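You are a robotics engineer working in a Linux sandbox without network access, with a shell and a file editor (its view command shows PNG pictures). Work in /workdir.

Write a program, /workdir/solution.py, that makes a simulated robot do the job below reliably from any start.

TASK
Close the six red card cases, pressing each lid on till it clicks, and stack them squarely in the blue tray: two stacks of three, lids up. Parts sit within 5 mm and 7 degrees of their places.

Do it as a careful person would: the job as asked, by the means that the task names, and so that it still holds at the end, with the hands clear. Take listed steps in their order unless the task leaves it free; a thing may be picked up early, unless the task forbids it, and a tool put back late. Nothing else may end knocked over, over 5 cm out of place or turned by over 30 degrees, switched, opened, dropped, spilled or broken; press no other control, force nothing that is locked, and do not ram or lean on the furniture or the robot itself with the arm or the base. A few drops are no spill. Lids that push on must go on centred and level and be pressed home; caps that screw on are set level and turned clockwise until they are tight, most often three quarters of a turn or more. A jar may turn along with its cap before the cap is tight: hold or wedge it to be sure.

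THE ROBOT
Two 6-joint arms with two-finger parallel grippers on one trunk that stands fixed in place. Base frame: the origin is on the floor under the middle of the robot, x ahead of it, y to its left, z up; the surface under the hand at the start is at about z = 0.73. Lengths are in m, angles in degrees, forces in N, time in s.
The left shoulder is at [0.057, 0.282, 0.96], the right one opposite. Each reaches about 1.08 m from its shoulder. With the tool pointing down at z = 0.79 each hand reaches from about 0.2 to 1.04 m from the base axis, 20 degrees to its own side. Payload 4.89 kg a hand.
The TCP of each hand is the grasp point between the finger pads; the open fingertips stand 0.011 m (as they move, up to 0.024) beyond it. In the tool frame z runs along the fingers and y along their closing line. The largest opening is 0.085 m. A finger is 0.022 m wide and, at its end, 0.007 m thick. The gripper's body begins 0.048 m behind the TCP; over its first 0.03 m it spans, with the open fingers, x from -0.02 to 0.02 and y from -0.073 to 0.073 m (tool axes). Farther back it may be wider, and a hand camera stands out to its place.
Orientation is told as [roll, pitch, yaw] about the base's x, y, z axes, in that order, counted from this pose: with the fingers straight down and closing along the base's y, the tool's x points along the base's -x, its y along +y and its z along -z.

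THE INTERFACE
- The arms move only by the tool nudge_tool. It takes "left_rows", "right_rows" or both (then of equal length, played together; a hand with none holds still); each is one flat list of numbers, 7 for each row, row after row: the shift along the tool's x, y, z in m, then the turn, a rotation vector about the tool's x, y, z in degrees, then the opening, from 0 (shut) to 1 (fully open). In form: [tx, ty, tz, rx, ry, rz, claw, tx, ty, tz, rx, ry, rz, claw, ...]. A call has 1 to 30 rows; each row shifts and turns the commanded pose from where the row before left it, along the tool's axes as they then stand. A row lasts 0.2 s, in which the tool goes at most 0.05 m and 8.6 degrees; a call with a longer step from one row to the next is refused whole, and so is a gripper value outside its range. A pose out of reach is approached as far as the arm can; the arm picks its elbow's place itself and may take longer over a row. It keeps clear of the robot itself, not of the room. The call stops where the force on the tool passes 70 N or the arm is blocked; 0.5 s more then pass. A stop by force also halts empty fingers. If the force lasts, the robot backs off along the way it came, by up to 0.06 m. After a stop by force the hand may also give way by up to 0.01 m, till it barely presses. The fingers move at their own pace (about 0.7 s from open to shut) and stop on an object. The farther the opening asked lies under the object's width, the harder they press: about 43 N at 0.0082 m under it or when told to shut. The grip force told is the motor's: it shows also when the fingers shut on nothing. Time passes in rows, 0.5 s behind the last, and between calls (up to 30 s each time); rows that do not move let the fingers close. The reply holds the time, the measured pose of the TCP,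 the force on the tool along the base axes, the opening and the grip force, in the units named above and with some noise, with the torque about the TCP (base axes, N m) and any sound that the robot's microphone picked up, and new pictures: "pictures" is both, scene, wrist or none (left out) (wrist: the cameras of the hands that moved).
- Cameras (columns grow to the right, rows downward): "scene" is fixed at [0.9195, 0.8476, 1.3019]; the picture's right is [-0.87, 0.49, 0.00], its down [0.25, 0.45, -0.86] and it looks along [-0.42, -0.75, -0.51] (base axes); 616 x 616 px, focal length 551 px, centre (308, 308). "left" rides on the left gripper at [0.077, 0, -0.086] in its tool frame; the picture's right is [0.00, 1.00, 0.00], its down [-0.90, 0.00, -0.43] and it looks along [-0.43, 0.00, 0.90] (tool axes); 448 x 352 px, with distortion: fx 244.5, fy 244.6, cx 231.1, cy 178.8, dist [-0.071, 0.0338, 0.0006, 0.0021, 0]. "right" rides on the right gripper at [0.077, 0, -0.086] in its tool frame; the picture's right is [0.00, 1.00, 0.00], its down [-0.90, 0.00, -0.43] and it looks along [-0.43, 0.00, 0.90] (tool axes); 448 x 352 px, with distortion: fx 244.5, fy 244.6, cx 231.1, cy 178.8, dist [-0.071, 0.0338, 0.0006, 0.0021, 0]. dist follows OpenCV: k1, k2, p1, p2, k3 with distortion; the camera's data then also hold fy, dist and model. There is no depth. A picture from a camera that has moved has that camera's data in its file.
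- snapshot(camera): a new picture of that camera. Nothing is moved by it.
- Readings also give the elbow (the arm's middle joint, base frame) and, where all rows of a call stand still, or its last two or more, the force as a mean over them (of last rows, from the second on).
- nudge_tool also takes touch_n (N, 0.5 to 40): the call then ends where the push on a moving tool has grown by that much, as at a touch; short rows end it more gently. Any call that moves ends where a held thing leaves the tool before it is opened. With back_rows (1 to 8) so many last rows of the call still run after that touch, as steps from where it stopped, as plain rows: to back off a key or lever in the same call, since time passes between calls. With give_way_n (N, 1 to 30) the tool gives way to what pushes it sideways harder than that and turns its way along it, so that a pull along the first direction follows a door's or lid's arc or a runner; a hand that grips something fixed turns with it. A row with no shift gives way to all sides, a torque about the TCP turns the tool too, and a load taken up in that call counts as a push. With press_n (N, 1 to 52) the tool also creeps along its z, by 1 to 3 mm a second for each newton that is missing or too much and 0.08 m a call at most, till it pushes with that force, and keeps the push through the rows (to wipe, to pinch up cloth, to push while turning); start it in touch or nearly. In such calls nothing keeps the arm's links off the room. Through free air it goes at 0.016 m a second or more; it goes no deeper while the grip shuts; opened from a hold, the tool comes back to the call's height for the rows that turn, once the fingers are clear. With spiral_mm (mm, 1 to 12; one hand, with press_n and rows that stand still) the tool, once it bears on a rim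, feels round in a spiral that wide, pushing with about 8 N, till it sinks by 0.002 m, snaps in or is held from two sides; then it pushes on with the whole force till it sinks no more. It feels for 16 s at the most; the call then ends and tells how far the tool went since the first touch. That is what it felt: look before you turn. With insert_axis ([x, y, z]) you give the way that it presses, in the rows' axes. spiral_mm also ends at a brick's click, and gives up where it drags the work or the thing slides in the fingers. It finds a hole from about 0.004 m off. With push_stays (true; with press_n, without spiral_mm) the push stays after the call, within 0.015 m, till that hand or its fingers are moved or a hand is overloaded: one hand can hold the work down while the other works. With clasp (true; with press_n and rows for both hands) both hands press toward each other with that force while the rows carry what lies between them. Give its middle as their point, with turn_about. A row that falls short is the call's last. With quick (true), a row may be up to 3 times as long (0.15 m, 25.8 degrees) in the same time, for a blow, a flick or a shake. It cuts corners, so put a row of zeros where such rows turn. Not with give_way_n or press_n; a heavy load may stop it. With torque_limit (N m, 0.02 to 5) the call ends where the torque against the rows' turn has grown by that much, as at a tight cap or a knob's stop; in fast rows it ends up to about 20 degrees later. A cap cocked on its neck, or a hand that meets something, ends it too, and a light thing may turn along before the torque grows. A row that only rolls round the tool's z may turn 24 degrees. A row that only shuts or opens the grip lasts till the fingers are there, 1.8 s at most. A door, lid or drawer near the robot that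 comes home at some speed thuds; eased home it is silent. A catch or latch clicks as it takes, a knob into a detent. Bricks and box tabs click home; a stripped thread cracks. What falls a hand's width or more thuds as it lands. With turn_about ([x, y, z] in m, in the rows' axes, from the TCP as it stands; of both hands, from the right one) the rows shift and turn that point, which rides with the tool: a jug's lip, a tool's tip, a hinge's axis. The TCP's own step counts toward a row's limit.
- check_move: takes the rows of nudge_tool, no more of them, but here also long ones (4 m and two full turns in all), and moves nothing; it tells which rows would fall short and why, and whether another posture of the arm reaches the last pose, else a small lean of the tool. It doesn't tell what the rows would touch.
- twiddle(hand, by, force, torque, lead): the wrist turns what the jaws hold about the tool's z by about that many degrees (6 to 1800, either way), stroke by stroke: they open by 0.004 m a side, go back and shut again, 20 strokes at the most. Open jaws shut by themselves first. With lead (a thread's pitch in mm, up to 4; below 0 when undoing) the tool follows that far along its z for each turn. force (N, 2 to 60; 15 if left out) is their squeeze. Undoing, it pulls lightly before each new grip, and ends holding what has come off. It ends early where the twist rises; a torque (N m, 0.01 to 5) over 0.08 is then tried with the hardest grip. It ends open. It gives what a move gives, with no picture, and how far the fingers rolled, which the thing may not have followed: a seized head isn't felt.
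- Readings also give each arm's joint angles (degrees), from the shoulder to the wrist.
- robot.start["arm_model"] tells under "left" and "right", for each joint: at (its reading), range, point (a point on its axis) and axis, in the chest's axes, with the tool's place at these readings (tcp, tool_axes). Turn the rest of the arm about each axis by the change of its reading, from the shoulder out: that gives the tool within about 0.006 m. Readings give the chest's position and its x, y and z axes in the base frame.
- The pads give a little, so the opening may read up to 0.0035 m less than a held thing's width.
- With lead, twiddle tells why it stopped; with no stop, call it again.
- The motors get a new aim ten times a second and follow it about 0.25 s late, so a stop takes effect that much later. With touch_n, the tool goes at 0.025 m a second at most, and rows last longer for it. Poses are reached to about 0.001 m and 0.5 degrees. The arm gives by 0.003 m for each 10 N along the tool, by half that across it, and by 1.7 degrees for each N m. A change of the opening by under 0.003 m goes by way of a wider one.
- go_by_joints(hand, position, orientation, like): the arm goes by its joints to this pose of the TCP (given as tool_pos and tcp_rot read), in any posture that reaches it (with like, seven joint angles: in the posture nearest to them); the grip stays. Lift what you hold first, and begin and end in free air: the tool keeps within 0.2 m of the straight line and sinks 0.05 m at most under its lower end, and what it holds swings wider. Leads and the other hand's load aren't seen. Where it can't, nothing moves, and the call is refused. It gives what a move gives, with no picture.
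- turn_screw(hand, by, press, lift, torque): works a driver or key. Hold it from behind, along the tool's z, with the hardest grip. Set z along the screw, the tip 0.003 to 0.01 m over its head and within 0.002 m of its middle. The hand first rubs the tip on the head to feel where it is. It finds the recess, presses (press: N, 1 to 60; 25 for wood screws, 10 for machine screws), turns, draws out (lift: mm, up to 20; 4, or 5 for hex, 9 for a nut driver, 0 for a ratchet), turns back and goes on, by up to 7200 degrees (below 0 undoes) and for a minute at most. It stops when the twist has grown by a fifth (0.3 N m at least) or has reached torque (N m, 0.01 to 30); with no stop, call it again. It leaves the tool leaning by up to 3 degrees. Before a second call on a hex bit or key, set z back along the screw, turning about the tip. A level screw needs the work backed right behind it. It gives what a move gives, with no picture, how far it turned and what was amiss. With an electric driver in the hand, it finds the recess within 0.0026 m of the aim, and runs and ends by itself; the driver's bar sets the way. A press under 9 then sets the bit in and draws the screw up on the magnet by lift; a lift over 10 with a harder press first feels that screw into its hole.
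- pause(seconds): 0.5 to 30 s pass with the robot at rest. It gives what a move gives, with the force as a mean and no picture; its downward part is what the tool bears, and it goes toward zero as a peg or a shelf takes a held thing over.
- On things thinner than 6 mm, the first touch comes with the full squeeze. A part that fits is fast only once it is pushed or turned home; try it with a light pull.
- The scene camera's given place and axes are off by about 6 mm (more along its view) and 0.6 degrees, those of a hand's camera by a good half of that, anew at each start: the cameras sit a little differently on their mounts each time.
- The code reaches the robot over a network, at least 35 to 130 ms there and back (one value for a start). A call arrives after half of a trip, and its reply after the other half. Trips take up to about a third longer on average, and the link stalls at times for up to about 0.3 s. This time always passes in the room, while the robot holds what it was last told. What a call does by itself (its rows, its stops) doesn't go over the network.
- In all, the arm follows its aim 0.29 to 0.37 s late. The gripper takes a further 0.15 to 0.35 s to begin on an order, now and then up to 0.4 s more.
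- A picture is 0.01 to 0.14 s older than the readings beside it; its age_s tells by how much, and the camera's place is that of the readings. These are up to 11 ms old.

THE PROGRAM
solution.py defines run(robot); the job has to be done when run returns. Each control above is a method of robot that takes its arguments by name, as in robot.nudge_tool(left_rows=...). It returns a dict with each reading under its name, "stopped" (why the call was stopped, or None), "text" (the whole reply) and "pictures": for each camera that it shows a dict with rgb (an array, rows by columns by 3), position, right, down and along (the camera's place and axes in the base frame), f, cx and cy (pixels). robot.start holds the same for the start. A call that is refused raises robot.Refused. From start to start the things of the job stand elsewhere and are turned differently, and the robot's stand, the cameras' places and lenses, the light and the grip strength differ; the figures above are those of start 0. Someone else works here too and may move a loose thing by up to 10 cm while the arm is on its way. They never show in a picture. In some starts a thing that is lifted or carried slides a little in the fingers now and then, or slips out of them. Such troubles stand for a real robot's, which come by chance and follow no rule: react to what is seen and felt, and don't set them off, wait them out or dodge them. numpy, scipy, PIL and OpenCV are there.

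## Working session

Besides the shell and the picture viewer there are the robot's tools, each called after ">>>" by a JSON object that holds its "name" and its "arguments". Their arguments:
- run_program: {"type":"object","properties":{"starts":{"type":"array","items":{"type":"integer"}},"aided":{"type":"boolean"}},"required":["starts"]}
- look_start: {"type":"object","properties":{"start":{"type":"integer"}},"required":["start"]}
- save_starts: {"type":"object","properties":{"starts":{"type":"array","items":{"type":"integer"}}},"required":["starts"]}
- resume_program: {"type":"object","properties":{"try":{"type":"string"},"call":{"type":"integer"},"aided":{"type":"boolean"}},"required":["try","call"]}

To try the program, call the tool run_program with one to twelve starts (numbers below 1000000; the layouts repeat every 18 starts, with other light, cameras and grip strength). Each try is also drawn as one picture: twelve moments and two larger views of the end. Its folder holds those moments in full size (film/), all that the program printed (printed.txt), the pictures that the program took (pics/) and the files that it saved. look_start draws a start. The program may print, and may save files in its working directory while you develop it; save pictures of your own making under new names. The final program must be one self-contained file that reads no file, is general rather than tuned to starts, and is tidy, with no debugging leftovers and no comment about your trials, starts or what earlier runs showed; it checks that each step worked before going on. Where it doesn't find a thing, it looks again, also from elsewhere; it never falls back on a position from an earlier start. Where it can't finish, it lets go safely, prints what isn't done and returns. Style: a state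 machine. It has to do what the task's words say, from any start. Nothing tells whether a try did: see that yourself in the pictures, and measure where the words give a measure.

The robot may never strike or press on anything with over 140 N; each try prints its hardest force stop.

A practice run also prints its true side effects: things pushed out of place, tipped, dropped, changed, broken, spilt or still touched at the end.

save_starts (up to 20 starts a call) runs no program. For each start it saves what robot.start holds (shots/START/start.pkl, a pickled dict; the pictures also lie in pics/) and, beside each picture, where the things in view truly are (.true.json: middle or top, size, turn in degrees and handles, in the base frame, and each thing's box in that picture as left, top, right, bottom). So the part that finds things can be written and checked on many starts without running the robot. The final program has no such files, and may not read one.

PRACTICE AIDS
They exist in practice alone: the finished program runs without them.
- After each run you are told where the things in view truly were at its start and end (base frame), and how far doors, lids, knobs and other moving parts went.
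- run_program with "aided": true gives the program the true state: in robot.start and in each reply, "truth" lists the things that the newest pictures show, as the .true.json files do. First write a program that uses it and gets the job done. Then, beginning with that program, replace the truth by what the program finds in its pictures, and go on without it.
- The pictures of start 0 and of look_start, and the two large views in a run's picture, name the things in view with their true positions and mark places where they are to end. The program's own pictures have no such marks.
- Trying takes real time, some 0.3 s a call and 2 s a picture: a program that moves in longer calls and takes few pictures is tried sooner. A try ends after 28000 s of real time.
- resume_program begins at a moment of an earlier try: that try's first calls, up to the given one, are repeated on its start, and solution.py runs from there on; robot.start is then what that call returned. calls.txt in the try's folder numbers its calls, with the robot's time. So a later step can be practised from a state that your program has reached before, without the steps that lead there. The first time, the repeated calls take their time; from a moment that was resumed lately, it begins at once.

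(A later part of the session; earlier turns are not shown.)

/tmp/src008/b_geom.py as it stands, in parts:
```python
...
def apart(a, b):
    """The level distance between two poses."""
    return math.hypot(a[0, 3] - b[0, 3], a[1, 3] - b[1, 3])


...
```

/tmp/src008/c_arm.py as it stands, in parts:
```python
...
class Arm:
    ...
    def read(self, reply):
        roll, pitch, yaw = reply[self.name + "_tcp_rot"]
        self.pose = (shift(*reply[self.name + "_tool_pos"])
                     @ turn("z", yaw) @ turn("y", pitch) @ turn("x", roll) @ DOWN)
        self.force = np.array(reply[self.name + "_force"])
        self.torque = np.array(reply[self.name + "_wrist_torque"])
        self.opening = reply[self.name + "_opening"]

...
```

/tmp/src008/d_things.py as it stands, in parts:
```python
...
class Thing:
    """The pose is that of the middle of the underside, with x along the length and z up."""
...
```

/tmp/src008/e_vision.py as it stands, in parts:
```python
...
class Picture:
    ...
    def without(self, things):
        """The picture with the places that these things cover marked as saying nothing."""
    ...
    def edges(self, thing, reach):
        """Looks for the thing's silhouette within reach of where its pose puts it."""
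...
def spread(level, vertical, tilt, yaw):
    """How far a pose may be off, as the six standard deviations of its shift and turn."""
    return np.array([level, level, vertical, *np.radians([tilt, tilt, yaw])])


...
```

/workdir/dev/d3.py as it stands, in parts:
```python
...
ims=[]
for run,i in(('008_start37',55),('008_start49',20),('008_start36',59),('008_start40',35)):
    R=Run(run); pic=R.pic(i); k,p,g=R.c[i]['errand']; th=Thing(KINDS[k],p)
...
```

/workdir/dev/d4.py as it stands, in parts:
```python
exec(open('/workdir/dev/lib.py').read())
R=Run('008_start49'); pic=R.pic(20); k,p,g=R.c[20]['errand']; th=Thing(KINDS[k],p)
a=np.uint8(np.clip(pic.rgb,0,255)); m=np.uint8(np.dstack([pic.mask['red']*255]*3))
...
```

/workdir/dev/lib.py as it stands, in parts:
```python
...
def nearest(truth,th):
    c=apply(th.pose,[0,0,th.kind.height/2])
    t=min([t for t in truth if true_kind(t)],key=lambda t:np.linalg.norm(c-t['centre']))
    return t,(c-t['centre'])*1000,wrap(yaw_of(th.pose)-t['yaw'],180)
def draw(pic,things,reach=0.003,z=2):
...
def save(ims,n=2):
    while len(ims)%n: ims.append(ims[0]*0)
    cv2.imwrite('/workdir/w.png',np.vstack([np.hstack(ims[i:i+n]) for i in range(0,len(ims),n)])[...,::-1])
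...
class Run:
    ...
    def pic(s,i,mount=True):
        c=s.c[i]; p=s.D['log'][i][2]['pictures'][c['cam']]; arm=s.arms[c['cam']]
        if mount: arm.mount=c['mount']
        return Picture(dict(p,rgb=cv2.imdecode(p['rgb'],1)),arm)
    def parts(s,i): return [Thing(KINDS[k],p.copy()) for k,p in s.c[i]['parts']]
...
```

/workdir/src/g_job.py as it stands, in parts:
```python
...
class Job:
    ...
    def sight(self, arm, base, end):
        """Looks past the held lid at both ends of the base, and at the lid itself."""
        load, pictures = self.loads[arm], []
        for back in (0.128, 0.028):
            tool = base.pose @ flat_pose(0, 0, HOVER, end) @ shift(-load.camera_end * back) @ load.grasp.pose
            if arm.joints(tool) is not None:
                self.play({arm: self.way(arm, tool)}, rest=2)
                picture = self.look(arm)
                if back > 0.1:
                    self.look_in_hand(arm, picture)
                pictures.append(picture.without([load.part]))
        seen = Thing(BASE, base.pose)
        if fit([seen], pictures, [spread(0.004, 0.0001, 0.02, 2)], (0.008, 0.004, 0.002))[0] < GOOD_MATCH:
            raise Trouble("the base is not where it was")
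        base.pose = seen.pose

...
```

```bash
cd /workdir; for r in 003 004 005 006; do echo == $r; cut -c1-210 runs/${r}_start13/printed.txt | head -70; done; grep -n "spiral\|press_n" dev/e*.py
```

```text
== 003
[{'name': 'red case base', 'centre': [0.632, 0.198, 0.753], 'size': [0.125, 0.08, 0.022], 'yaw': -107.0, 'tilt': 0, 'foot_top_z': [0.742, 0.764]}, {'name': 'red case base', 'centre': [0.753, 0.417, 0.753], 'siz
['Refused', 'start']
{'stopped': None, 'text': 'taken', 'taken': ''}
move left t 1.9 pos [0.7532 0.4166 0.842 ] err mm [ 0.2 -0.4  2. ] rot err [-0.1  0.1  0. ] F [0.5, 0.4, 0.0] T [-0.01, 0.0, 0.02] open 0.0853 0.0 None None
move left t 2.9 pos [0.7535 0.4173 0.839 ] err mm [ 0.5  0.3 -1. ] rot err [0. 0. 0.] F [0.8, 0.3, 0.6] T [0.01, -0.01, 0.0] open 0.0853 0.1 None None
move left t 6.1 pos [0.7535 0.4175 0.8391] err mm [ 0.5  0.5 -0.9] rot err [0. 0. 0.] F [0.1, -0.2, 0.4] T [-0.03, -0.02, 0.05] open 0.0853 0.1 None None
move left t 7.1 pos [0.7521 0.4169 0.8401] err mm [-0.9 -0.1  0.1] rot err [0. 0. 0.] F [0.7, -0.1, -0.2] T [-0.03, 0.0, -0.02] open 0.0853 0.1 None None
move left t 8.1 pos [0.7539 0.416  0.8002] err mm [ 0.9 -1.   0.2] rot err [0.  0.1 0. ] F [0.7, 0.0, -0.5] T [0.02, 0.01, 0.03] open 0.0853 0.1 None None
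move left t 9.0 pos [0.7536 0.4173 0.8   ] err mm [0.6 0.3 0. ] rot err [0. 0. 0.] F [0.8, -0.4, 1.7] T [-0.01, -0.01, 0.0] open 0.0853 0.0 None None
move left t 14.5 pos [0.7523 0.4182 0.7996] err mm [-0.7  1.2 -0.4] rot err [-0.2 -0.1 -0.1] F [0.3, -0.4, 0.4] T [0.03, 0.01, 0.01] open 0.0853 0.2 None None
move left t 15.4 pos [0.7529 0.4168 0.7995] err mm [-0.1 -0.2 -0.5] rot err [ 0.3 -0.3 -0.1] F [0.4, 0.1, -0.1] T [0.02, -0.02, 0.01] open 0.0853 0.1 None None
move left t 18.7 pos [0.7525 0.4167 0.791 ] err mm [-0.5 -0.3  1. ] rot err [-0.2  0.2  0.1] F [-0.5, 0.2, -0.3] T [0.02, 0.0, -0.01] open 0.0853 0.0 None None
move left t 19.6 pos [0.7537 0.4165 0.7905] err mm [ 0.7 -0.5  0.5] rot err [0.3 0.  0. ] F [0.0, 0.4, -0.6] T [0.0, -0.01, 0.0] open 0.0853 0.1 None None
move left t 22.2 pos [0.753  0.2594 0.8398] err mm [ 0.   1.4 -0.2] rot err [-0.1  0.2  0. ] F [0.4, -0.1, 0.1] T [0.0, 0.01, 0.05] open 0.0853 0.2 None None
move left t 24.1 pos [0.7527 0.2586 0.8399] err mm [-0.3  0.6 -0.1] rot err [-0.1  0.2  0. ] F [0.9, -0.1, 0.1] T [-0.01, 0.01, 0.01] open 0.0853 0.0 None None
move left t 27.3 pos [0.7528 0.2565 0.8393] err mm [-0.2 -1.5 -0.7] rot err [ 0.1 -0.2 -0. ] F [0.3, -0.2, -0.4] T [0.0, 0.04, -0.02] open 0.0853 0.0 None None
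move left t 28.2 pos [0.7537 0.2579 0.84  ] err mm [ 0.7 -0.1  0. ] rot err [ 0.1 -0.2 -0.1] F [0.7, -1.4, 0.1] T [-0.02, 0.02, 0.0] open 0.0853 0.0 None None
move left t 29.3 pos [0.7518 0.2595 0.7996] err mm [-1.2  1.5 -0.4] rot err [ 0.1 -0.2 -0.1] F [1.1, 0.1, -0.5] T [-0.02, 0.0, -0.02] open 0.0853 0.0 None None
move left t 30.2 pos [0.753  0.2579 0.8005] err mm [ 0.  -0.1  0.5] rot err [-0.4 -0.   0.4] F [-0.9, 0.6, -0.2] T [-0.01, -0.02, 0.0] open 0.0853 0.0 None None
move left t 33.3 pos [0.7542 0.2583 0.8008] err mm [1.2 0.3 0.8] rot err [ 7.00e-02 -8.00e-02 -9.69e+01] F [-0.3, -0.4, 0.9] T [0.0, -0.02, -0.01] open 0.0853 0.1 None None
move left t 34.2 pos [0.7545 0.2589 0.8009] err mm [1.5 0.9 0.9] rot err [ 7.0e-02 -8.0e-02 -9.7e+01] F [-0.3, 0.6, 0.4] T [-0.03, 0.01, 0.02] open 0.0853 0.0 None None
move left t 39.4 pos [0.7524 0.2577 0.7895] err mm [-0.6 -0.3 -0.5] rot err [-0.3  0.3  0.4] F [-0.5, -0.3, -0.1] T [0.0, 0.01, 0.0] open 0.0853 0.0 None None
move left t 40.4 pos [0.7522 0.2573 0.7904] err mm [-0.8 -0.7  0.4] rot err [-0.1 -0.3 -0.1] F [0.5, 0.4, -0.5] T [0.0, -0.01, 0.02] open 0.0853 0.0 None None
move left t 42.2 pos [0.8683 0.4171 0.8431] err mm [1.3 2.1 3.1] rot err [ 0.   0.2 -0.2] F [-0.1, 1.2, 0.2] T [-0.02, -0.01, -0.01] open 0.0853 0.0 None None
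move left t 43.2 pos [0.8676 0.414  0.8388] err mm [ 0.6 -1.  -1.2] rot err [0.1 0.2 0.3] F [0.1, 0.3, 0.6] T [0.01, 0.01, 0.0] open 0.0853 0.1 None None
move left t 46.4 pos [0.8665 0.4139 0.838 ] err mm [-0.5 -1.1 -2. ] rot err [-0.  -0.4 -0.1] F [-0.9, -0.2, 0.8] T [-0.05, 0.02, -0.01] open 0.0853 0.0 None None
move left t 47.4 pos [0.8661 0.4155 0.84  ] err mm [-0.9  0.5  0. ] rot err [ 0.2  0.1 -0.1] F [0.3, -0.9, -0.3] T [0.03, -0.01, 0.03] open 0.0853 0.1 None None
move left t 48.4 pos [0.8668 0.4149 0.8006] err mm [-0.2 -0.1  0.6] rot err [-0.4 -0.1  0.4] F [0.0, 0.4, -0.6] T [0.0, -0.04, 0.01] open 0.0853 0.0 None None
move left t 49.3 pos [0.8683 0.4152 0.7996] err mm [ 1.3  0.2 -0.4] rot err [ 0.2  0.1 -0.1] F [0.3, 0.8, 0.2] T [-0.04, -0.01, 0.0] open 0.0853 0.0 None None
move left t 54.8 pos [0.8654 0.4145 0.7989] err mm [-1.6 -0.5 -1.1] rot err [-0.1 -0.1  0. ] F [-0.1, -0.2, 0.6] T [-0.02, -0.01, -0.02] open 0.0853 0.1 None None
move left t 55.7 pos [0.8674 0.4158 0.7999] err mm [ 0.4  0.8 -0.1] rot err [-0.1 -0.1  0.1] F [-0.1, 0.8, -0.7] T [-0.03, 0.02, 0.02] open 0.0853 0.0 None None
move left t 58.9 pos [0.8667 0.4141 0.7907] err mm [-0.3 -0.9  0.7] rot err [ 0.   0.2 -0.1] F [-0.6, 0.3, -0.5] T [0.0, -0.01, 0.01] open 0.0853 0.0 None None
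move left t 59.9 pos [0.8672 0.4149 0.7908] err mm [ 0.2 -0.1  0.8] rot err [ 0.   0.2 -0.1] F [0.2, 1.0, 0.2] T [-0.01, 0.0, -0.03] open 0.0853 0.0 None None
move left t 62.8 pos [0.7967 0.0541 0.8376] err mm [-1.3 -0.9 -2.4] rot err [ 0.2 -0.2  0. ] F [0.2, -0.8, -0.4] T [-0.01, -0.03, -0.04] open 0.0853 0.1 None None
move left t 63.7 pos [0.7984 0.0556 0.8396] err mm [ 0.4  0.6 -0.4] rot err [ 0.1 -0.2  0. ] F [-0.9, 1.4, 0.7] T [-0.05, -0.03, 0.01] open 0.0853 0.0 None None
move left t 66.9 pos [0.7984 0.0554 0.8395] err mm [ 0.4  0.4 -0.5] rot err [ 0.   0.  -0.1] F [0.7, -0.3, 0.6] T [0.0, 0.0, 0.04] open 0.0853 0.0 None None
move left t 67.9 pos [0.798  0.0547 0.8408] err mm [ 0.  -0.3  0.8] rot err [ 0.   0.  -0.2] F [0.1, 0.2, -0.7] T [-0.01, -0.01, 0.03] open 0.0853 0.0 None None
move left t 68.9 pos [0.7976 0.0564 0.7996] err mm [-0.4  1.4 -0.4] rot err [-0.   0.1  0.3] F [-0.2, -0.8, -0.4] T [-0.01, -0.01, 0.01] open 0.0853 0.0 None None
move left t 69.9 pos [0.7986 0.0544 0.8006] err mm [ 0.6 -0.6  0.6] rot err [ 0.   0.  -0.1] F [-0.7, -0.1, -0.1] T [0.0, 0.01, -0.01] open 0.0853 0.1 None None
move left t 75.3 pos [0.7986 0.0541 0.8002] err mm [ 0.6 -0.9  0.2] rot err [-0.   0.2  0.1] F [-0.1, 0.0, 0.2] T [0.01, -0.02, 0.0] open 0.0853 0.1 None None
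move left t 76.2 pos [0.7974 0.0543 0.8   ] err mm [-0.6 -0.7  0. ] rot err [-0.   0.2  0.1] F [0.0, -0.8, -0.4] T [0.01, -0.02, -0.01] open 0.0853 0.1 None None
move left t 79.5 pos [0.7986 0.0559 0.791 ] err mm [0.6 0.9 1. ] rot err [ 0.2 -0.2 -0.2] F [-0.2, -0.8, 0.2] T [0.01, 0.0, -0.02] open 0.0853 0.0 None None
move left t 80.4 pos [0.7979 0.0548 0.7899] err mm [-0.1 -0.2 -0.1] rot err [-0.3 -0.   0.3] F [0.7, -0.5, 0.0] T [0.04, 0.02, -0.01] open 0.0853 0.0 None None
time: 80.4
left_tool_pos: [0.7979, 0.0548, 0.7899]
left_tcp_rot: [-0.3, 0.0, 0.3]
left_force: [0.7, -0.5, 0.0]
left_wrist_torque: [0.04, 0.02, -0.01]
left_opening: 0.0853
left_gripper_force: 0.0
left_joint angles: [16.9, 56.6, 0.0, 57.8, 114.5, 89.7, 17.1]
left_elbow: [0.3999, 0.3093, 1.1951]
right_tool_pos: [0.5388, -0.1546, 1.0752]
right_tcp_rot: [0.0, 0.0, 0.0]
right_force: [-0.4, 0.7, 0.4]
right_wrist_torque: [-0.01, 0.0, 0.0]
right_opening: 0.0852
right_gripper_force: 0.1
right_joint angles: [14.8, 6.0, 0.0, 93.6, 99.6, 90.0, 14.8]
right_elbow: [0.0998, -0.4019, 1.3848]
left joints allow a turn about the tool's z of: [190.0, -150.0]
chest position: [0.0, -0.0001, 0.9601]
chest axes: [[1.0, 0.0, 0.0], [0.0, 1.0, 0.0], [0.0, 0.0, 1.0]]
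dict_keys(['stopped', 'text', 'time', 'left_tool_pos', 'left_tcp_rot', 'left_force', 'left_wrist_torque', 'left_opening', 'left_gripper_force', 'left_joint angles', 'left_elbow', 'right_tool_pos', 'right_tcp_ro
left hand would fall short: row 1 (row 1: joint 3 at its end (1 is at the shoulder); short by 0.187 m and 0.0 degrees; no clear posture reaches the last pose from here)
== 004
move left t 3.2 pos [0.7538 0.2577 0.8006] err mm [ 0.8 -0.3  0.6] rot err [-0.01  0.2  -0.1 ] F [-0.2, -0.5, 0.4] T [0.01, 0.03, 0.0] open 0.0853 0.0 None None
raw [0 0 0 0 0 0] 1 {} t 4.1 [0.7538, 0.2579, 0.8005] [0.1, 0.0, 91.8] [0.2, -0.3, 0.0] [-0.01, 0.02, 0.02] 0.0853 None []
raw [0 0 0 0 0 0] 1 {} t 5.1 [0.7538, 0.2579, 0.8005] [0.1, 0.0, 91.8] [0.1, -0.2, 0.4] [-0.03, -0.01, 0.02] 0.0853 None []
raw [0 0 0 0 0 0] 1 {} t 6.0 [0.7538, 0.2579, 0.8005] [0.1, 0.0, 91.8] [-0.6, 0.0, -0.4] [-0.01, -0.01, -0.03] 0.0853 None []
pause [0.7538, 0.2579, 0.8005] [0.1, 0.0, 91.8]
pause [0.7538, 0.2579, 0.8005] [0.1, 0.0, 91.8]
raw [0.3 0.  0.  0.  0.  0. ] 1 {} t 9.1 [0.7538, 0.2579, 0.8005] [0.1, 0.0, 91.8] [-1.1, 0.2, -0.2] [0.01, 0.04, 0.01] 0.0853 None []
raw [0.3 0.  0.  0.  0.  0. ] 1 {} t 10.1 [0.7536, 0.2571, 0.7997] [0.1, 0.0, 91.8] [0.2, -1.0, 0.0] [0.0, -0.02, -0.01] 0.0853 None []
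raw [0.3 0.  0.  0.  0.  0. ] 1 {} t 11.0 [0.7535, 0.2571, 0.7996] [0.1, 0.0, 91.8] [-0.3, 0.4, 0.1] [0.0, 0.02, -0.02] 0.0853 None []
raw [0.3 0.  0.  0.  0.  0. ] 1 {} t 12.0 [0.7535, 0.2571, 0.7996] [0.1, 0.0, 91.8] [-0.6, -0.5, -0.3] [-0.01, -0.01, -0.01] 0.0853 None []
raw [0.3 0.  0.  0.  0.  0. ] 1 {} t 12.9 [0.7535, 0.2571, 0.7996] [0.1, 0.0, 91.8] [0.4, 0.4, -0.4] [0.01, -0.01, 0.02] 0.0853 None []
raw [-0.3  0.   0.   0.   0.   0. ] 4 {} t 14.5 [0.7544, 0.2565, 0.7995] [0.1, 0.0, 91.8] [-0.2, 0.3, 1.4] [-0.02, -0.03, 0.0] 0.0853 None []
raw [-0.3  0.   0.   0.   0.   0. ] 4 {} t 16.0 [0.7544, 0.2565, 0.7996] [0.1, 0.0, 91.8] [0.0, 0.6, -0.6] [-0.01, 0.02, -0.01] 0.0853 None []
raw [-0.3  0.   0.   0.   0.   0. ] 4 {} t 17.6 [0.7538, 0.258, 0.7998] [0.1, 0.0, 91.8] [1.0, -0.2, 0.9] [0.02, 0.0, -0.01] 0.0853 None []
raw [-0.3  0.   0.   0.   0.   0. ] 4 {} t 19.1 [0.7538, 0.258, 0.7997] [0.1, 0.0, 91.8] [0.2, -0.4, -0.2] [-0.02, -0.02, 0.04] 0.0853 None []
raw [-0.3  0.   0.   0.   0.   0. ] 4 {} t 20.7 [0.7538, 0.258, 0.7997] [0.1, 0.0, 91.8] [0.3, -0.2, -0.5] [-0.01, -0.01, -0.02] 0.0853 None []
raw [0. 0. 2. 0. 0. 0.] 1 {} t 21.6 [0.7531, 0.258, 0.7976] [0.1, 0.0, 91.8] [-0.6, 0.4, 0.0] [0.01, 0.05, 0.01] 0.0853 None []
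raw [0. 0. 2. 0. 0. 0.] 1 {} t 22.6 [0.7532, 0.2582, 0.7956] [0.1, 0.0, 91.8] [-0.3, -0.3, -0.4] [0.04, 0.0, -0.01] 0.0853 None []
raw [0. 0. 2. 0. 0. 0.] 1 {} t 23.5 [0.7531, 0.2583, 0.7935] [0.1, 0.0, 91.8] [0.1, -0.4, 0.4] [0.02, 0.01, 0.03] 0.0853 None []
raw [0. 0. 2. 0. 0. 0.] 1 {} t 24.5 [0.7531, 0.2582, 0.7913] [0.1, 0.0, 91.8] [-0.2, 0.3, -0.1] [-0.01, 0.02, -0.01] 0.0853 None []
move left t 25.4 pos [0.7532 0.2583 0.7903] err mm [0.2 0.3 0.3] rot err [-0.   0.1  0.3] F [-0.1, -0.9, 0.2] T [0.01, 0.04, -0.01] open 0.0853 0.1 None None
move left t 26.9 pos [0.7515 0.2577 0.763 ] err mm [-1.5 -0.3  1. ] rot err [-0.29 -0.31 -0.2 ] F [0.2, 0.3, -1.0] T [0.0, 0.02, 0.02] open 0.0853 0.0 None None
grip left 0 t 29.0 [0.7515 0.2576 0.7633] 0.0801 27.8 F [-0.1, -0.4, -0.1] None None
   TRUE {'name': 'red case lid', 'centre': [0.752, 0.258, 0.753], 'yaw': 92.0, 'tilt': 0, 'foot_top_z': [0.742, 0.764]}
move left t 30.2 pos [0.7548 0.2582 0.8198] err mm [ 1.8  0.2 -0.2] rot err [0.4  0.02 0.3 ] F [-0.8, 0.3, -0.1] T [-0.02, -0.02, -0.01] open 0.0801 27.9 None None
   TRUE {'name': 'red case lid', 'centre': [0.755, 0.259, 0.809], 'yaw': 92.0, 'tilt': 1, 'foot_top_z': [0.797, 0.821]}
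move left t 31.8 pos [0.7556 0.4159 0.82  ] err mm [ 2.6 -1.1  0. ] rot err [-0.1   0.01 -0.2 ] F [0.1, 0.0, 0.0] T [-0.02, -0.03, 0.0] open 0.0801 27.8 None None
move left t 32.8 pos [0.752  0.4189 0.7903] err mm [-1.   1.9  0.3] rot err [-0.1   0.01 -0.2 ] F [-0.9, 0.3, 0.0] T [-0.02, 0.02, 0.03] open 0.0801 27.8 None None
   TRUE {'name': 'red case base', 'centre': [0.753, 0.417, 0.753], 'yaw': 87.0, 'tilt': 0, 'foot_top_z': [0.742, 0.764]}
   TRUE {'name': 'red case lid', 'centre': [0.752, 0.419, 0.78], 'yaw': 87.0, 'tilt': 0, 'foot_top_z': [0.768, 0.791]}
raw [ 0.  0. 30.  0.  0.  0.] 15 {'touch_n': 4} t 34.5 [0.7509, 0.4182, 0.7858] [-0.2, 0.3, 86.8] [0.1, 0.1, 1.5] [0.04, -0.01, -0.01] 0.0801 stopped in row 5 (left hand): the force on the tool changed by as mu
   TRUE {'name': 'red case base', 'centre': [0.753, 0.417, 0.753], 'yaw': 87.0, 'tilt': 0, 'foot_top_z': [0.742, 0.764]}
   TRUE {'name': 'red case lid', 'centre': [0.751, 0.419, 0.775], 'yaw': 87.0, 'tilt': 0, 'foot_top_z': [0.764, 0.786]}
raw [ 0.  0. 15.  0.  0.  0.] 15 {'touch_n': 10} t 36.5 [0.7509, 0.4177, 0.7857] [-0.3, 0.4, 86.8] [0.4, -1.6, 1.7] [0.03, 0.01, 0.01] 0.0801 stopped in row 7 (left hand): the force on the tool changed by as mu
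   TRUE {'name': 'red case base', 'centre': [0.753, 0.417, 0.753], 'yaw': 87.0, 'tilt': 0, 'foot_top_z': [0.742, 0.764]}
   TRUE {'name': 'red case lid', 'centre': [0.751, 0.418, 0.775], 'yaw': 87.0, 'tilt': 0, 'foot_top_z': [0.764, 0.787]}
raw [ 0.  0. 15.  0.  0.  0.] 15 {'touch_n': 10} t 38.5 [0.751, 0.4178, 0.7859] [0.0, 0.3, 87.3] [-0.1, 0.4, 2.2] [-0.06, -0.12, -0.01] 0.0801 stopped in row 7 (left hand): the force on the tool changed by as m
   TRUE {'name': 'red case base', 'centre': [0.753, 0.417, 0.753], 'yaw': 87.0, 'tilt': 0, 'foot_top_z': [0.742, 0.765]}
   TRUE {'name': 'red case lid', 'centre': [0.751, 0.418, 0.776], 'yaw': 87.0, 'tilt': 0, 'foot_top_z': [0.764, 0.787]}
raw [ 0.  0. 15.  0.  0.  0.] 15 {'touch_n': 10} t 40.6 [0.7509, 0.4178, 0.7858] [0.0, 0.3, 87.3] [-0.7, 0.1, 2.4] [-0.07, -0.1, 0.02] 0.0801 stopped in row 7 (left hand): the force on the tool changed by as mu
   TRUE {'name': 'red case base', 'centre': [0.753, 0.417, 0.753], 'yaw': 87.0, 'tilt': 0, 'foot_top_z': [0.742, 0.765]}
   TRUE {'name': 'red case lid', 'centre': [0.751, 0.418, 0.776], 'yaw': 87.0, 'tilt': 0, 'foot_top_z': [0.764, 0.787]}
raw [0 0 0 0 0 0] 10 {'press_n': 40} t 43.5 [0.7514, 0.4172, 0.755] [0.0, 0.0, 87.3] [-5.5, -0.6, 32.3] [-0.04, -0.79, 0.07] 0.0801 None ['heard: snap']
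   TRUE {'name': 'red case base', 'centre': [0.751, 0.417, 0.753], 'yaw': 87.0, 'tilt': 0, 'foot_top_z': [0.742, 0.764]}
   TRUE {'name': 'red case lid', 'centre': [0.751, 0.417, 0.756], 'yaw': 87.0, 'tilt': 0, 'foot_top_z': [0.745, 0.767]}
grip left 1 t 45.7 [0.7516 0.4172 0.7552] 0.0853 0.0 F [0.1, 0.4, -0.1] None None
move left t 46.9 pos [0.7508 0.4172 0.8048] err mm [ -2.2   0.2 -15.2] rot err [-0.01 -0.1  -0.3 ] F [-0.9, 0.2, -0.2] T [0.0, 0.0, 0.0] open 0.0853 0.0 None None
   TRUE {'name': 'red case base', 'centre': [0.751, 0.417, 0.753], 'yaw': 87.0, 'tilt': 0, 'foot_top_z': [0.742, 0.764]}
   TRUE {'name': 'red case lid', 'centre': [0.751, 0.417, 0.756], 'yaw': 87.0, 'tilt': 0, 'foot_top_z': [0.745, 0.767]}
move left t 49.9 pos [0.7535 0.4164 0.8002] err mm [ 0.5 -0.6  0.2] rot err [-0.1 -0.   0.1] F [-0.9, -0.4, -0.2] T [-0.02, 0.0, -0.03] open 0.0853 0.0 None None
   TRUE {'name': 'red case base', 'centre': [0.751, 0.417, 0.753], 'yaw': 87.0, 'tilt': 0, 'foot_top_z': [0.742, 0.764]}
   TRUE {'name': 'red case lid', 'centre': [0.751, 0.417, 0.756], 'yaw': 87.0, 'tilt': 0, 'foot_top_z': [0.745, 0.767]}
== 005
l t 3.0 [0.7535 0.259  0.8007] err [0.5 1.  0.7] [-0.2  0.1  0.1] F [-0.1, -0.5, 0.4] T [0.01, 0.04, 0.0] 0.0853 0.0  []
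l t 4.5 [0.7528 0.2591 0.7619] err [-0.2  1.1 -0.1] [-0.2 -0.   0.2] F [0.9, 0.5, 0.4] T [-0.01, 0.02, 0.02] 0.0853 0.1  []
< truncated lines 123-130 >
...[0.7537 0.4168 0.7882] err [ 0.7 -0.2 -0.8] [-0.1  0.  -0.1] F [0.8, -0.3, 0.1] T [0.0, 0.0, 0.02] 0.0798 27.2  []
l t 17.2 [0.7535 0.418  0.7842] err [0.5 1.  1.2] [-0.  -0.1 -0.1] F [0.1, -0.3, 2.1] T [-0.13, 0.01, 0.01] 0.0798 27.5  []
l t 18.6 [0.7539 0.4178 0.7816] err [0.9 0.8 2.6] [-0.7  0.  -0.1] F [0.1, 0.5, 6.5] T [-0.34, 0.07, -0.03] 0.0798 27.7  []
   TRUE [('base', [0.753, 0.417, 0.753], 87.0, 0, [0.742, 0.764]), ('lid', [0.754, 0.419, 0.773], -93.0, 2, [0.759, 0.786])]
l t 19.9 [0.7534 0.4176 0.7886] err [ 0.4  0.6 -0.4] [-0.1  0.  -0.1] F [0.3, 0.0, -0.6] T [-0.01, 0.02, -0.01] 0.0798 27.6  []
OFFSET 0 0.001
l t 20.9 [0.7531 0.4191 0.7889] err [ 0.1  1.1 -0.1] [-0.1  0.  -0. ] F [1.0, -0.2, 0.6] T [-0.02, -0.02, 0.0] 0.0798 27.8  []
l t 22.4 [0.7526 0.418  0.7824] err [-0.4  0.  -0.6] [-0.1  0.  -0. ] F [0.2, 0.7, -0.6] T [0.01, -0.02, -0.01] 0.0798 27.9  []
l t 23.8 [0.7534 0.4179 0.7814] err [ 0.4 -0.1  2.4] [-0.6  0.  -0.1] F [-0.4, -0.1, 5.0] T [-0.34, 0.11, -0.06] 0.0798 27.6  []
   TRUE [('base', [0.753, 0.417, 0.753], 87.0, 0, [0.742, 0.764]), ('lid', [0.754, 0.419, 0.773], -93.0, 3, [0.759, 0.786])]
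l t 25.1 [0.7528 0.4183 0.7884] err [-0.2  0.3 -0.6] [-0.1  0.  -0.1] F [-0.6, 0.4, -0.3] T [0.01, 0.05, 0.01] 0.0798 27.9  []
OFFSET 0 0.002
l t 26.1 [0.7532 0.4189 0.7884] err [ 0.2 -0.1 -0.6] [-0.1  0.  -0. ] F [1.0, 0.1, -0.6] T [-0.02, -0.01, -0.02] 0.0798 27.6  []
l t 27.6 [0.7524 0.4194 0.7825] err [-0.6  0.4 -0.5] [-0.1 -0.1 -0.1] F [0.6, 0.3, 0.5] T [-0.04, 0.02, -0.01] 0.0798 27.4  []
l t 29.0 [0.7528 0.4197 0.7807] err [-0.2  0.7  1.7] [-0.6 -0.1 -0.2] F [-0.3, 0.3, 5.1] T [-0.34, 0.06, -0.06] 0.0798 27.5  []
   TRUE [('base', [0.753, 0.417, 0.753], 87.0, 0, [0.742, 0.764]), ('lid', [0.753, 0.42, 0.772], -93.0, 3, [0.757, 0.786])]
l t 30.4 [0.7527 0.4194 0.7887] err [-0.3  0.4 -0.3] [-0.1  0.  -0.1] F [-0.7, 0.3, 0.2] T [-0.01, -0.05, -0.01] 0.0798 27.3  []
OFFSET 0 -0.001
l t 31.3 [0.7523 0.4163 0.7888] err [-0.7  0.3 -0.2] [ 0.   0.  -0.1] F [0.2, 0.4, 0.6] T [-0.02, -0.01, -0.01] 0.0798 27.6  []
l t 32.9 [0.7532 0.4158 0.7832] err [ 0.2 -0.2  0.2] [-0.1  0.  -0.1] F [-0.2, -0.1, -0.6] T [0.0, 0.0, 0.0] 0.0798 27.9  []
l t 34.2 [0.7532 0.4159 0.7793] err [ 0.2 -0.1  0.3] [-0.1  0.  -0.1] F [0.8, -0.1, 0.2] T [0.03, -0.03, 0.01] 0.0798 27.6  []
   TRUE [('base', [0.753, 0.417, 0.753], 87.0, 0, [0.742, 0.764]), ('lid', [0.753, 0.417, 0.77], -93.0, 3, [0.756, 0.784])]
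l t 35.6 [0.7533 0.416  0.7893] err [0.3 0.  0.3] [-0.1 -0.1 -0.1] F [-0.2, 0.5, -0.2] T [-0.01, 0.0, 0.0] 0.0798 28.3  []
OFFSET 0 -0.002
l t 36.5 [0.7533 0.416  0.7892] err [0.3 1.  0.2] [-0.1  0.  -0. ] F [0.0, -0.3, 0.4] T [0.0, 0.04, -0.01] 0.0798 27.6  []
l t 38.1 [0.7528 0.415  0.7829] err [-0.2  0.  -0.1] [ 0.   0.  -0.1] F [0.3, -0.1, -0.3] T [0.02, -0.04, -0.01] 0.0798 28.1  []
l t 39.5 [0.7532 0.4147 0.7784] err [ 0.2 -0.3 -0.6] [-0.1  0.  -0. ] F [0.3, 0.6, 0.6] T [0.0, -0.01, 0.0] 0.0798 28.3  []
   TRUE [('base', [0.753, 0.416, 0.753], 87.0, 0, [0.742, 0.764]), ('lid', [0.753, 0.416, 0.77], -93.0, 3, [0.756, 0.783])]
l t 40.8 [0.7539 0.4154 0.7878] err [ 0.9  0.4 -1.2] [-0.1  0.  -0.1] F [0.1, -1.0, -0.1] T [-0.05, 0.01, 0.04] 0.0798 27.9  []
OFFSET 0.001 0
l t 41.8 [0.7548 0.4173 0.7884] err [ 0.8  0.3 -0.6] [-0.1  0.  -0. ] F [0.4, 0.0, -0.1] T [-0.03, -0.01, 0.03] 0.0798 27.1  []
l t 43.3 [0.7547 0.4173 0.7846] err [0.7 0.3 1.6] [ 0.7  0.3 -0.1] F [0.0, 0.0, 5.4] T [0.35, 0.22, 0.03] 0.0798 27.8  []
l t 44.7 [0.7547 0.417  0.7837] err [0.7 0.  4.7] [ 0.6  0.1 -0.1] F [-0.6, 0.6, 10.7] T [0.29, 0.24, 0.02] 0.0798 27.8  []
   TRUE [('base', [0.753, 0.416, 0.753], 87.0, 0, [0.742, 0.764]), ('lid', [0.755, 0.418, 0.775], -93.0, 1, [0.763, 0.787])]
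l t 46.0 [0.7543 0.4171 0.7886] err [ 0.3  0.1 -0.4] [-0.1  0.  -0. ] F [0.4, 0.5, -0.1] T [0.02, -0.01, -0.02] 0.0798 27.7  []
OFFSET 0.002 0
l t 47.0 [0.7551 0.4167 0.7886] err [ 0.1 -0.3 -0.4] [-0.1  0.  -0.1] F [0.1, 1.2, -0.8] T [-0.01, -0.04, 0.03] 0.0798 28.0  []
l t 48.5 [0.7553 0.4166 0.7842] err [ 0.3 -0.4  1.2] [0.4 0.2 0. ] F [0.1, -0.1, 4.3] T [0.24, 0.13, -0.02] 0.0798 27.6  []
l t 49.9 [0.7557 0.4167 0.7838] err [ 0.7 -0.3  4.8] [ 0.5  0.2 -0.1] F [-1.3, -0.8, 12.7] T [0.24, 0.21, -0.02] 0.0798 27.4  []
   TRUE [('base', [0.753, 0.416, 0.753], 87.0, 0, [0.742, 0.764]), ('lid', [0.756, 0.418, 0.775], -93.0, 1, [0.763, 0.787])]
l t 51.2 [0.7554 0.4174 0.7884] err [ 0.4  0.4 -0.6] [-0.1 -0.1 -0.1] F [0.1, 0.9, -0.6] T [0.01, -0.03, 0.03] 0.0798 27.9  []
OFFSET -0.001 0
l t 52.2 [0.7526 0.4175 0.7887] err [ 0.6  0.5 -0.3] [-0.1  0.  -0. ] F [-0.1, 0.9, -0.2] T [-0.05, 0.03, 0.04] 0.0798 27.8  []
l t 53.8 [0.7528 0.4175 0.7832] err [0.8 0.5 0.2] [-0.1 -0.1 -0.1] F [0.2, -0.7, -0.6] T [-0.01, 0.03, 0.01] 0.0798 27.6  []
l t 55.1 [0.7528 0.4167 0.7819] err [ 0.8 -0.3  2.9] [-0.6 -0.2 -0.1] F [0.4, 0.8, 5.7] T [-0.32, 0.06, -0.01] 0.0798 27.3  []
   TRUE [('base', [0.753, 0.415, 0.753], 87.0, 0, [0.742, 0.764]), ('lid', [0.753, 0.418, 0.773], -93.0, 2, [0.76, 0.786])]
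l t 56.5 [0.7529 0.4166 0.7881] err [ 0.9 -0.4 -0.9] [-0.1  0.  -0.1] F [-0.1, -0.1, -0.3] T [0.01, -0.01, -0.02] 0.0798 27.8  []
OFFSET -0.002 0
l t 57.4 [0.7519 0.417  0.788 ] err [ 0.9  0.  -1. ] [-0.1  0.  -0. ] F [-0.1, -0.3, -0.3] T [0.0, 0.02, 0.0] 0.0798 27.6  []
l t 59.0 [0.7513 0.4166 0.7846] err [ 0.3 -0.4  1.6] [ 0.5 -0.4 -0.1] F [-1.0, -0.3, 4.5] T [0.23, -0.2, 0.03] 0.0798 27.4  []
l t 60.3 [0.7515 0.4169 0.7837] err [ 0.5 -0.1  4.7] [ 0.6 -0.6 -0.1] F [-0.1, -1.4, 9.1] T [0.3, -0.25, -0.01] 0.0798 28.2  []
   TRUE [('base', [0.753, 0.415, 0.753], 87.0, 0, [0.742, 0.765]), ('lid', [0.752, 0.418, 0.775], -93.0, 1, [0.763, 0.787])]
l t 61.7 [0.7512 0.4163 0.7881] err [ 0.2 -0.7 -0.9] [-0.1  0.  -0. ] F [0.0, 0.0, -0.4] T [0.0, 0.02, 0.03] 0.0798 27.3  []
DOWN
l t 62.6 [0.7529 0.4169 0.7883] err [-0.1 -0.1 -0.7] [-0.1  0.  -0. ] F [0.0, 0.4, -0.5] T [0.0, 0.0, 0.02] 0.0798 27.7  []
l t 63.6 [0.7527 0.4167 0.7848] err [-0.3 -0.3 -0.2] [-0.1  0.  -0.1] F [0.3, 0.6, 0.1] T [-0.02, -0.01, -0.04] 0.0798 27.3  []
l t 64.5 [0.753  0.4169 0.7828] err [ 0.  -0.1 -0.7] [-0.1 -0.1 -0.1] F [0.1, 0.3, 0.7] T [-0.04, -0.05, 0.02] 0.0798 27.6  []
l t 65.5 [0.753  0.4169 0.7825] err [ 0.  -0.1  0.5] [-0.3 -0.1 -0.1] F [1.1, -0.6, 1.5] T [-0.12, -0.02, -0.01] 0.0798 27.7  []
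l t 66.5 [0.7532 0.4168 0.7826] err [ 0.2 -0.2  2.1] [-0.5 -0.1 -0.1] F [-1.3, 0.3, 4.5] T [-0.28, 0.0, -0.05] 0.0798 27.5  []
l t 67.4 [0.7534 0.4169 0.7821] err [ 0.4 -0.1  3.1] [-0.6 -0.1 -0.1] F [-1.0, 0.4, 5.6] T [-0.34, 0.06, -0.03] 0.0798 28.3  []
l t 68.4 [0.7533 0.4172 0.7805] err [0.3 0.2 3. ] [-0.6 -0.1 -0.1] F [-0.7, 1.4, 6.0] T [-0.34, 0.01, -0.05] 0.0798 27.6  []
== 006
l t 2.1 [0.7528 0.2577 0.8214] err [-0.2 -0.3  1.4] [0.  0.1 0. ] F [0.3, 0.5, 0.0] T [-0.02, -0.02, 0.02] 0.0853 0.0  []
l t 5.1 [0.7534 0.2578 0.7907] err [ 0.4 -0.2  0.7] [-0.   0.2  0.1] F [0.2, -0.3, 0.0] T [0.03, 0.02, 0.02] 0.0853 0.0  []
l t 6.4 [0.7536 0.2585 0.7625] err [0.6 0.5 0.5] [-0.   0.2  0.1] F [-0.6, -0.4, -0.4] T [0.0, -0.01, 0.02] 0.0853 0.1  []
l t 8.5 [0.7535 0.2584 0.7627] err [0.5 0.4 0.7] [-0.   0.3  0.1] F [-0.1, -0.2, -0.4] T [-0.02, 0.01, -0.02] 0.0802 27.5  []
l t 9.6 [0.7539 0.2583 0.8201] err [0.9 0.3 0.1] [-0.   0.1  0.1] F [-0.1, 0.5, -0.7] T [0.01, 0.02, 0.02] 0.0802 27.6  []
l t 12.6 [0.7542 0.4167 0.8214] err [ 1.2 -0.3  1.4] [-0.  -0.1 -0.1] F [-0.3, 0.3, 0.5] T [-0.02, 0.07, -0.01] 0.0802 27.4  []
l t 15.5 [0.7535 0.4171 0.8201] err [0.5 0.1 0.1] [ 0.1  0.1 -0.1] F [0.9, 0.2, -0.6] T [0.0, -0.01, -0.03] 0.0802 27.7  []
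l t 16.5 [0.7555 0.4189 0.7891] err [1.  0.4 1.1] [ 0.1  0.1 -0.1] F [-0.4, -0.2, -0.7] T [0.0, 0.02, 0.0] 0.0802 27.5  []
l t 18.0 [0.7553 0.4189 0.7849] err [0.8 0.4 2.9] [-0.1 -0.1 -0.1] F [1.1, -0.5, 3.3] T [-0.08, -0.08, -0.01] 0.0802 27.5  []
  still [0.7555, 0.419, 0.7848] [-1.0, 0.1, 3.8] [-0.11, -0.04, 0.0] None []
contact [ 0.011 -0.029]
l t 20.5 [0.7555 0.4192 0.7886] err [1.  0.7 0.6] [ 0.1  0.1 -0.1] F [-0.5, -0.4, -0.2] T [-0.01, 0.0, -0.02] 0.0802 27.6  []
l t 21.5 [0.7555 0.4192 0.7888] err [0.7 1.5 0.8] [ 0.1  0.1 -0.1] F [-0.6, -0.5, -0.1] T [0.0, 0.0, 0.0] 0.0802 27.8  []
l t 23.0 [0.7556 0.4182 0.7847] err [0.8 0.5 2.7] [-0.1 -0.1 -0.2] F [-1.3, -0.2, 6.0] T [-0.11, 0.0, -0.02] 0.0802 28.2  []
  still [0.7558, 0.4182, 0.7847] [-0.6, 0.5, 5.9] [-0.07, -0.01, -0.04] None []
contact [ 0.002 -0.012]
l t 25.6 [0.7547 0.4185 0.7883] err [-0.1  0.8  0.3] [ 0.1  0.1 -0.1] F [-0.6, -0.6, 0.1] T [-0.01, 0.01, 0.02] 0.0802 27.1  []
l t 26.5 [0.7552 0.4171 0.7884] err [0.3 0.1 0.4] [ 0.1  0.1 -0.1] F [0.2, 0.6, -0.3] T [0.02, -0.02, -0.02] 0.0802 27.5  []
l t 28.1 [0.7551 0.4171 0.7843] err [0.2 0.1 2.3] [ 0.   0.4 -0.1] F [-0.9, -0.9, 4.3] T [-0.03, 0.17, 0.03] 0.0802 27.3  []
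  still [0.7552, 0.4174, 0.7843] [-0.3, -0.6, 3.5] [-0.02, 0.16, 0.03] None []
contact [-0.046 -0.006]
l t 30.6 [0.7552 0.4172 0.7883] err [0.3 0.2 0.3] [ 0.1  0.1 -0.1] F [0.3, -0.3, -0.7] T [0.04, 0.01, -0.02] 0.0802 27.5  []
l t 31.5 [0.7539 0.4166 0.7885] err [-0.2 -0.3  0.5] [ 0.1  0.1 -0.1] F [0.4, -0.7, 0.1] T [0.02, -0.01, -0.05] 0.0802 27.5  []
l t 33.0 [0.7547 0.4168 0.7845] err [ 0.6 -0.1  2.5] [ 0.   0.3 -0.1] F [0.0, -0.3, 3.1] T [0.01, 0.1, 0.01] 0.0802 27.6  []
  still [0.7548, 0.417, 0.7846] [0.2, -0.2, 2.2] [-0.04, 0.12, 0.01] None []
contact [-0.055 -0.018]
l t 35.5 [0.7545 0.4169 0.7895] err [0.4 0.  1.5] [ 0.1  0.1 -0.1] F [0.5, 0.8, -1.0] T [0.01, 0.0, -0.02] 0.0802 27.3  []
l t 36.5 [0.7538 0.4174 0.7896] err [0.5 0.8 1.6] [ 0.1  0.1 -0.1] F [0.5, 0.2, 0.5] T [-0.03, -0.01, 0.02] 0.0802 27.7  []
l t 38.0 [0.7537 0.4168 0.783 ] err [0.4 0.2 1. ] [ 0.1  0.1 -0.1] F [0.1, 0.0, -0.6] T [0.03, 0.0, 0.04] 0.0802 27.4  []
  still [0.7536, 0.4168, 0.783] [0.3, 0.2, 0.2] [0.0, 0.02, -0.04] None []
l t 41.0 [0.7539 0.4165 0.7783] err [ 0.6 -0.1  0.3] [ 0.1  0.1 -0.1] F [-0.1, 0.3, 0.3] T [0.04, 0.0, -0.01] 0.0802 27.5  []
l t 42.3 [0.7537 0.4167 0.7743] err [0.4 0.1 0.3] [ 0.1  0.1 -0.1] F [0.1, 0.5, 0.3] T [-0.03, 0.04, 0.0] 0.0802 28.1  []
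l t 43.6 [0.7538 0.4164 0.7712] err [ 0.5 -0.2  1.2] [ 0.1  0.1 -0.1] F [-0.1, 0.9, 0.5] T [-0.01, 0.04, 0.0] 0.0802 27.6  []
l t 44.8 [0.7538 0.4169 0.7688] err [0.5 0.3 0.8] [ 0.1  0.1 -0.1] F [-1.0, -0.1, -0.4] T [0.0, 0.03, -0.01] 0.0802 27.0  []
l t 45.9 [0.7537 0.4167 0.767 ] err [0.4 0.1 1. ] [ 0.1  0.1 -0.1] F [-0.8, -0.2, 0.0] T [0.02, 0.01, 0.03] 0.0802 27.5  []
l t 47.1 [0.7542 0.4168 0.7664] err [0.9 0.2 2.4] [-0.  -0.1 -0.1] F [-0.5, -0.4, 3.0] T [-0.03, -0.02, -0.03] 0.0802 27.2  []
l t 48.2 [0.7543 0.4167 0.7653] err [1.  0.1 3.3] [-0.  -0.2 -0.2] F [-0.5, 0.1, 4.5] T [-0.06, -0.15, 0.0] 0.0802 27.6  ['heard: snap']
   TRUE [('base', [0.754, 0.417, 0.753], 87.0, 0, [0.742, 0.764]), ('lid', [0.754, 0.417, 0.756], -93.0, 0, [0.745, 0.767])]
l t 49.3 [0.7531 0.4174 0.7664] err [-0.2  0.8  0.4] [ 0.1  0.1 -0.1] F [0.5, -1.5, -0.2] T [0.01, 0.04, 0.01] 0.0802 27.4  []
l t 50.6 [0.7531 0.4173 0.7665] err [-0.2  0.7  0.5] [ 0.1  0.1 -0.1] F [-0.4, -0.5, -0.1] T [-0.03, 0.0, 0.01] 0.0852 0.0  []
l t 51.6 [0.7541 0.417  0.8111] err [0.8 0.4 1.1] [ 0.1  0.1 -0.1] F [-0.2, -0.8, 0.3] T [-0.02, -0.04, 0.05] 0.0852 0.0  []
   TRUE [('base', [0.753, 0.418, 0.753], 87.0, 0, [0.742, 0.764]), ('lid', [0.753, 0.418, 0.756], -93.0, 0, [0.745, 0.767])]
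l t 53.6 [0.7542 0.4171 0.8112] err [0.9 0.5 1.2] [ 0.1  0.1 -0.1] F [0.7, 0.5, -0.4] T [0.05, 0.01, 0.03] 0.0002 20.7  []
l t 55.6 [0.7542 0.4165 0.7907] err [ 0.9 -0.1 10.7] [ 0.1  0.1 -0.1] F [-0.4, 0.5, -0.1] T [0.0, -0.01, 0.02] 0.0002 18.4 stopped in row 7 (left hand): the force on the tool changed by as much []
l t 56.6 [0.7541 0.4165 0.7906] err [ 0.8 -0.1  1.9] [ 0.1  0.1 -0.1] F [-0.9, 0.2, 4.8] T [-0.01, 0.04, -0.01] 0.0002 18.0  []
l t 57.5 [0.7541 0.4165 0.7905] err [ 0.8 -0.1  3.8] [-0.  -0.1 -0.1] F [0.9, -1.5, 7.8] T [0.0, 0.03, -0.01] 0.0002 17.5  []
l t 58.5 [0.7541 0.4165 0.7904] err [ 0.8 -0.1  5.7] [ 0.1 -0.  -0.1] F [-3.1, -0.5, 12.9] T [-0.01, 0.09, 0.01] 0.0002 18.2  []
l t 59.4 [0.7541 0.4165 0.7904] err [ 0.8 -0.1  7.7] [ 0.1 -0.1 -0.1] F [-1.8, -1.1, 14.9] T [-0.05, 0.01, -0.01] 0.0002 18.5  []
l t 60.4 [0.7541 0.4165 0.7903] err [ 0.8 -0.1  9.6] [ 0.1 -0.2 -0.1] F [-2.4, -1.5, 19.2] T [-0.04, 0.06, 0.02] 0.0002 18.1  []
l t 61.3 [0.7541 0.4165 0.7903] err [ 0.8 -0.1 11.6] [ 0.1 -0.2 -0.1] F [-4.2, -2.0, 23.3] T [-0.05, 0.08, 0.02] 0.0002 17.6  []
l t 62.3 [0.7541 0.4165 0.7902] err [ 0.8 -0.1 13.5] [ 0.1 -0.2 -0.1] F [-4.5, -1.5, 27.5] T [-0.04, 0.12, -0.01] 0.0002 17.6  []
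l t 63.2 [0.754  0.4165 0.7902] err [ 0.7 -0.1 15.5] [ 0.1 -0.2 -0.1] F [-5.9, -2.1, 32.6] T [-0.06, 0.17, 0.0] 0.0002 17.7  []
l t 64.2 [0.754  0.4165 0.7902] err [ 0.7 -0.1 17.5] [ 0.1 -0.2 -0.1] F [-7.4, -2.2, 36.2] T [-0.07, 0.14, 0.0] 0.0002 18.0  []
l t 65.3 [0.7518 0.4152 0.8197] err [-1.5 -1.4 -0.3] [ 0.1  0.1 -0.1] F [-0.5, 0.7, 0.6] T [-0.01, -0.01, 0.0] 0.0002 20.5  []
l t 67.1 [0.752  0.4154 0.8198] err [-1.3 -1.2 -0.2] [-0.1 -0.2  0.2] F [-0.2, 0.2, -0.4] T [0.02, 0.02, -0.02] 0.0851 0.2  []
   TRUE [('base', [0.753, 0.418, 0.753], 87.0, 0, [0.742, 0.764]), ('lid', [0.753, 0.418, 0.756], -93.0, 0, [0.745, 0.767])]
l t 70.1 [0.5996 0.3982 0.9001] err [-0.4 -1.8  0.1] [-0.1 -0.3  0.2] F [-0.4, 0.4, 0.0] T [0.05, -0.03, -0.01] 0.0851 0.0  []
r t 72.2 [ 0.6402 -0.1497  0.8207] err [ 1.2 -1.7  0.7] [0.  0.1 0. ] F [0.3, 0.0, -0.2] T [0.0, -0.02, -0.01] 0.0852 0.0  []
r t 75.2 [ 0.6394 -0.1483  0.7906] err [ 0.4 -0.3  0.6] [0.1 0.2 0. ] F [0.1, -0.3, 0.0] T [-0.01, 0.01, 0.0] 0.0852 0.0  []
r t 76.5 [ 0.6382 -0.1487  0.7623] err [-0.8 -0.7  0.3] [0.1 0.2 0.1] F [-0.3, -0.1, 0.3] T [0.01, 0.02, 0.0] 0.0852 0.1  []
r t 78.6 [ 0.6381 -0.1485  0.7624] err [-0.9 -0.5  0.4] [0.1 0.2 0.1] F [0.3, 0.2, 0.5] T [0.0, 0.04, 0.0] 0.08 28.1  []
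r t 79.7 [ 0.6395 -0.1484  0.8205] err [ 0.5 -0.4  0.5] [0.1 0.2 0.1] F [0.2, 0.5, -0.9] T [0.0, -0.02, 0.0] 0.08 27.5  []
r t 82.7 [ 0.6393 -0.3078  0.8217] err [-0.7 -0.8  1.7] [-0.2  0.1 -0.1] F [0.5, -0.6, -0.6] T [-0.01, 0.0, -0.02] 0.08 27.5  []
r t 85.8 [ 0.6393 -0.3078  0.8204] err [-0.7 -0.8  0.4] [-0.2 -0.2  0.2] F [-0.3, -1.1, -0.4] T [0.02, -0.01, 0.0] 0.08 27.2  []
r t 86.8 [ 0.6403 -0.3069  0.7888] err [0.3 0.1 0.8] [-0.2 -0.2  0.2] F [-0.2, 0.7, 0.0] T [0.0, -0.01, -0.02] 0.08 28.0  []
r t 88.3 [ 0.6402 -0.3071  0.7832] err [ 0.2 -0.1  1.2] [-0.2 -0.2  0.2] F [0.1, 1.3, -1.0] T [0.01, 0.01, 0.0] 0.08 27.9  []
  still [0.6403, -0.3071, 0.7833] [-0.9, 1.0, -0.1] [-0.01, 0.01, -0.01] None []
r t 91.2 [ 0.6402 -0.3072  0.7792] err [ 0.2 -0.2  1.2] [-0.2 -0.2  0.2] F [0.4, -0.7, -0.1] T [-0.03, 0.0, 0.0] 0.08 28.6  []
r t 92.6 [ 0.6401 -0.3077  0.7754] err [ 0.1 -0.7  1.4] [-0.2 -0.2  0.2] F [-0.1, 0.2, -1.4] T [-0.01, -0.02, 0.02] 0.08 27.8  []
r t 94.0 [ 0.64   -0.3078  0.7715] err [ 0.  -0.8  1.5] [-0.2 -0.2  0.2] F [1.1, -0.3, -0.7] T [0.02, 0.0, 0.02] 0.08 27.7  []
dev/e2.py:33:    raw([[0,0,0,0,0,0,0]]*10,press_n=40)
```

```bash
cd /workdir; export OMP_NUM_THREADS=1; cat > dev/d7.py <<'EOF'
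exec(open('/workdir/dev/lib.py').read())
ims=[]
for run in('008_start37','008_start49'):
    R=Run(run)
    for j,c in enumerate(R.ctx):
        if 'base is not' in c['where']:
            cs=[x for x in R.ctx[j-2:j] if 'sight' in x['where']]
            pics=[R.pic(x['i']).without([Thing(LID,list(x['loads'].values())[0][1])]) for x in cs]
            base=min([p for p in R.parts(cs[-1]['i']) if p.kind is BASE],key=lambda b:apart(b.pose,cs[-1]['pose']))
            e0=nearest(cs[-1]['truth'],base)
            m=fit([base],pics,[spread(0.004,0.0001,0.02,2)],(0.008,0.004,0.002))
            print(run,[x['i'] for x in cs],m,e0[0]['name'],e0[1:],nearest(cs[-1]['truth'],base)[1:],[(len(p.edges(base,.002).points),p.edges(base,.002).expected) for p in pics])
            ims+=[draw(p,[base],z=1.5) for p in pics]
save(ims,n=2)
EOF
python3 dev/d7.py
```

```text
008_start37 [33, 35] [np.float64(0.47368421052631576)] red case base (array([ 0.17822682,  0.0140182 , -0.01171563]), -0.15389973224552023) (array([ 0.91685649, -0.28345549, -0.01369993]), 0.0011531026233342345) [(46, 58), (44, 56)]
008_start37 [307, 309] [np.float64(0.5391304347826087)] red case base (array([ 0.4760504 , -0.22845301,  0.00565929]), 0.01310763412061533) (array([ 0.17139722, -0.12925917,  0.00641891]), -0.3684502252824018) [(50, 60), (38, 55)]
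008_start49 [54, 56] [np.float64(0.35344827586206895)] red case base (array([ 0.26093961,  0.3040448 , -0.01202213]), -0.20738639053674035) (array([ 0.48564788, -0.20273486, -0.0099677 ]), -0.7723334818813754) [(44, 60), (33, 56)]
008_start49 [114, 116] [np.float64(0.34210526315789475)] red case base (array([ 0.15961964,  0.31825899, -0.00701236]), -0.17657629361268334) (array([-1.14590931, -0.46665338, -0.00378629]), 0.23754102403003685) [(24, 59), (38, 55)]
```

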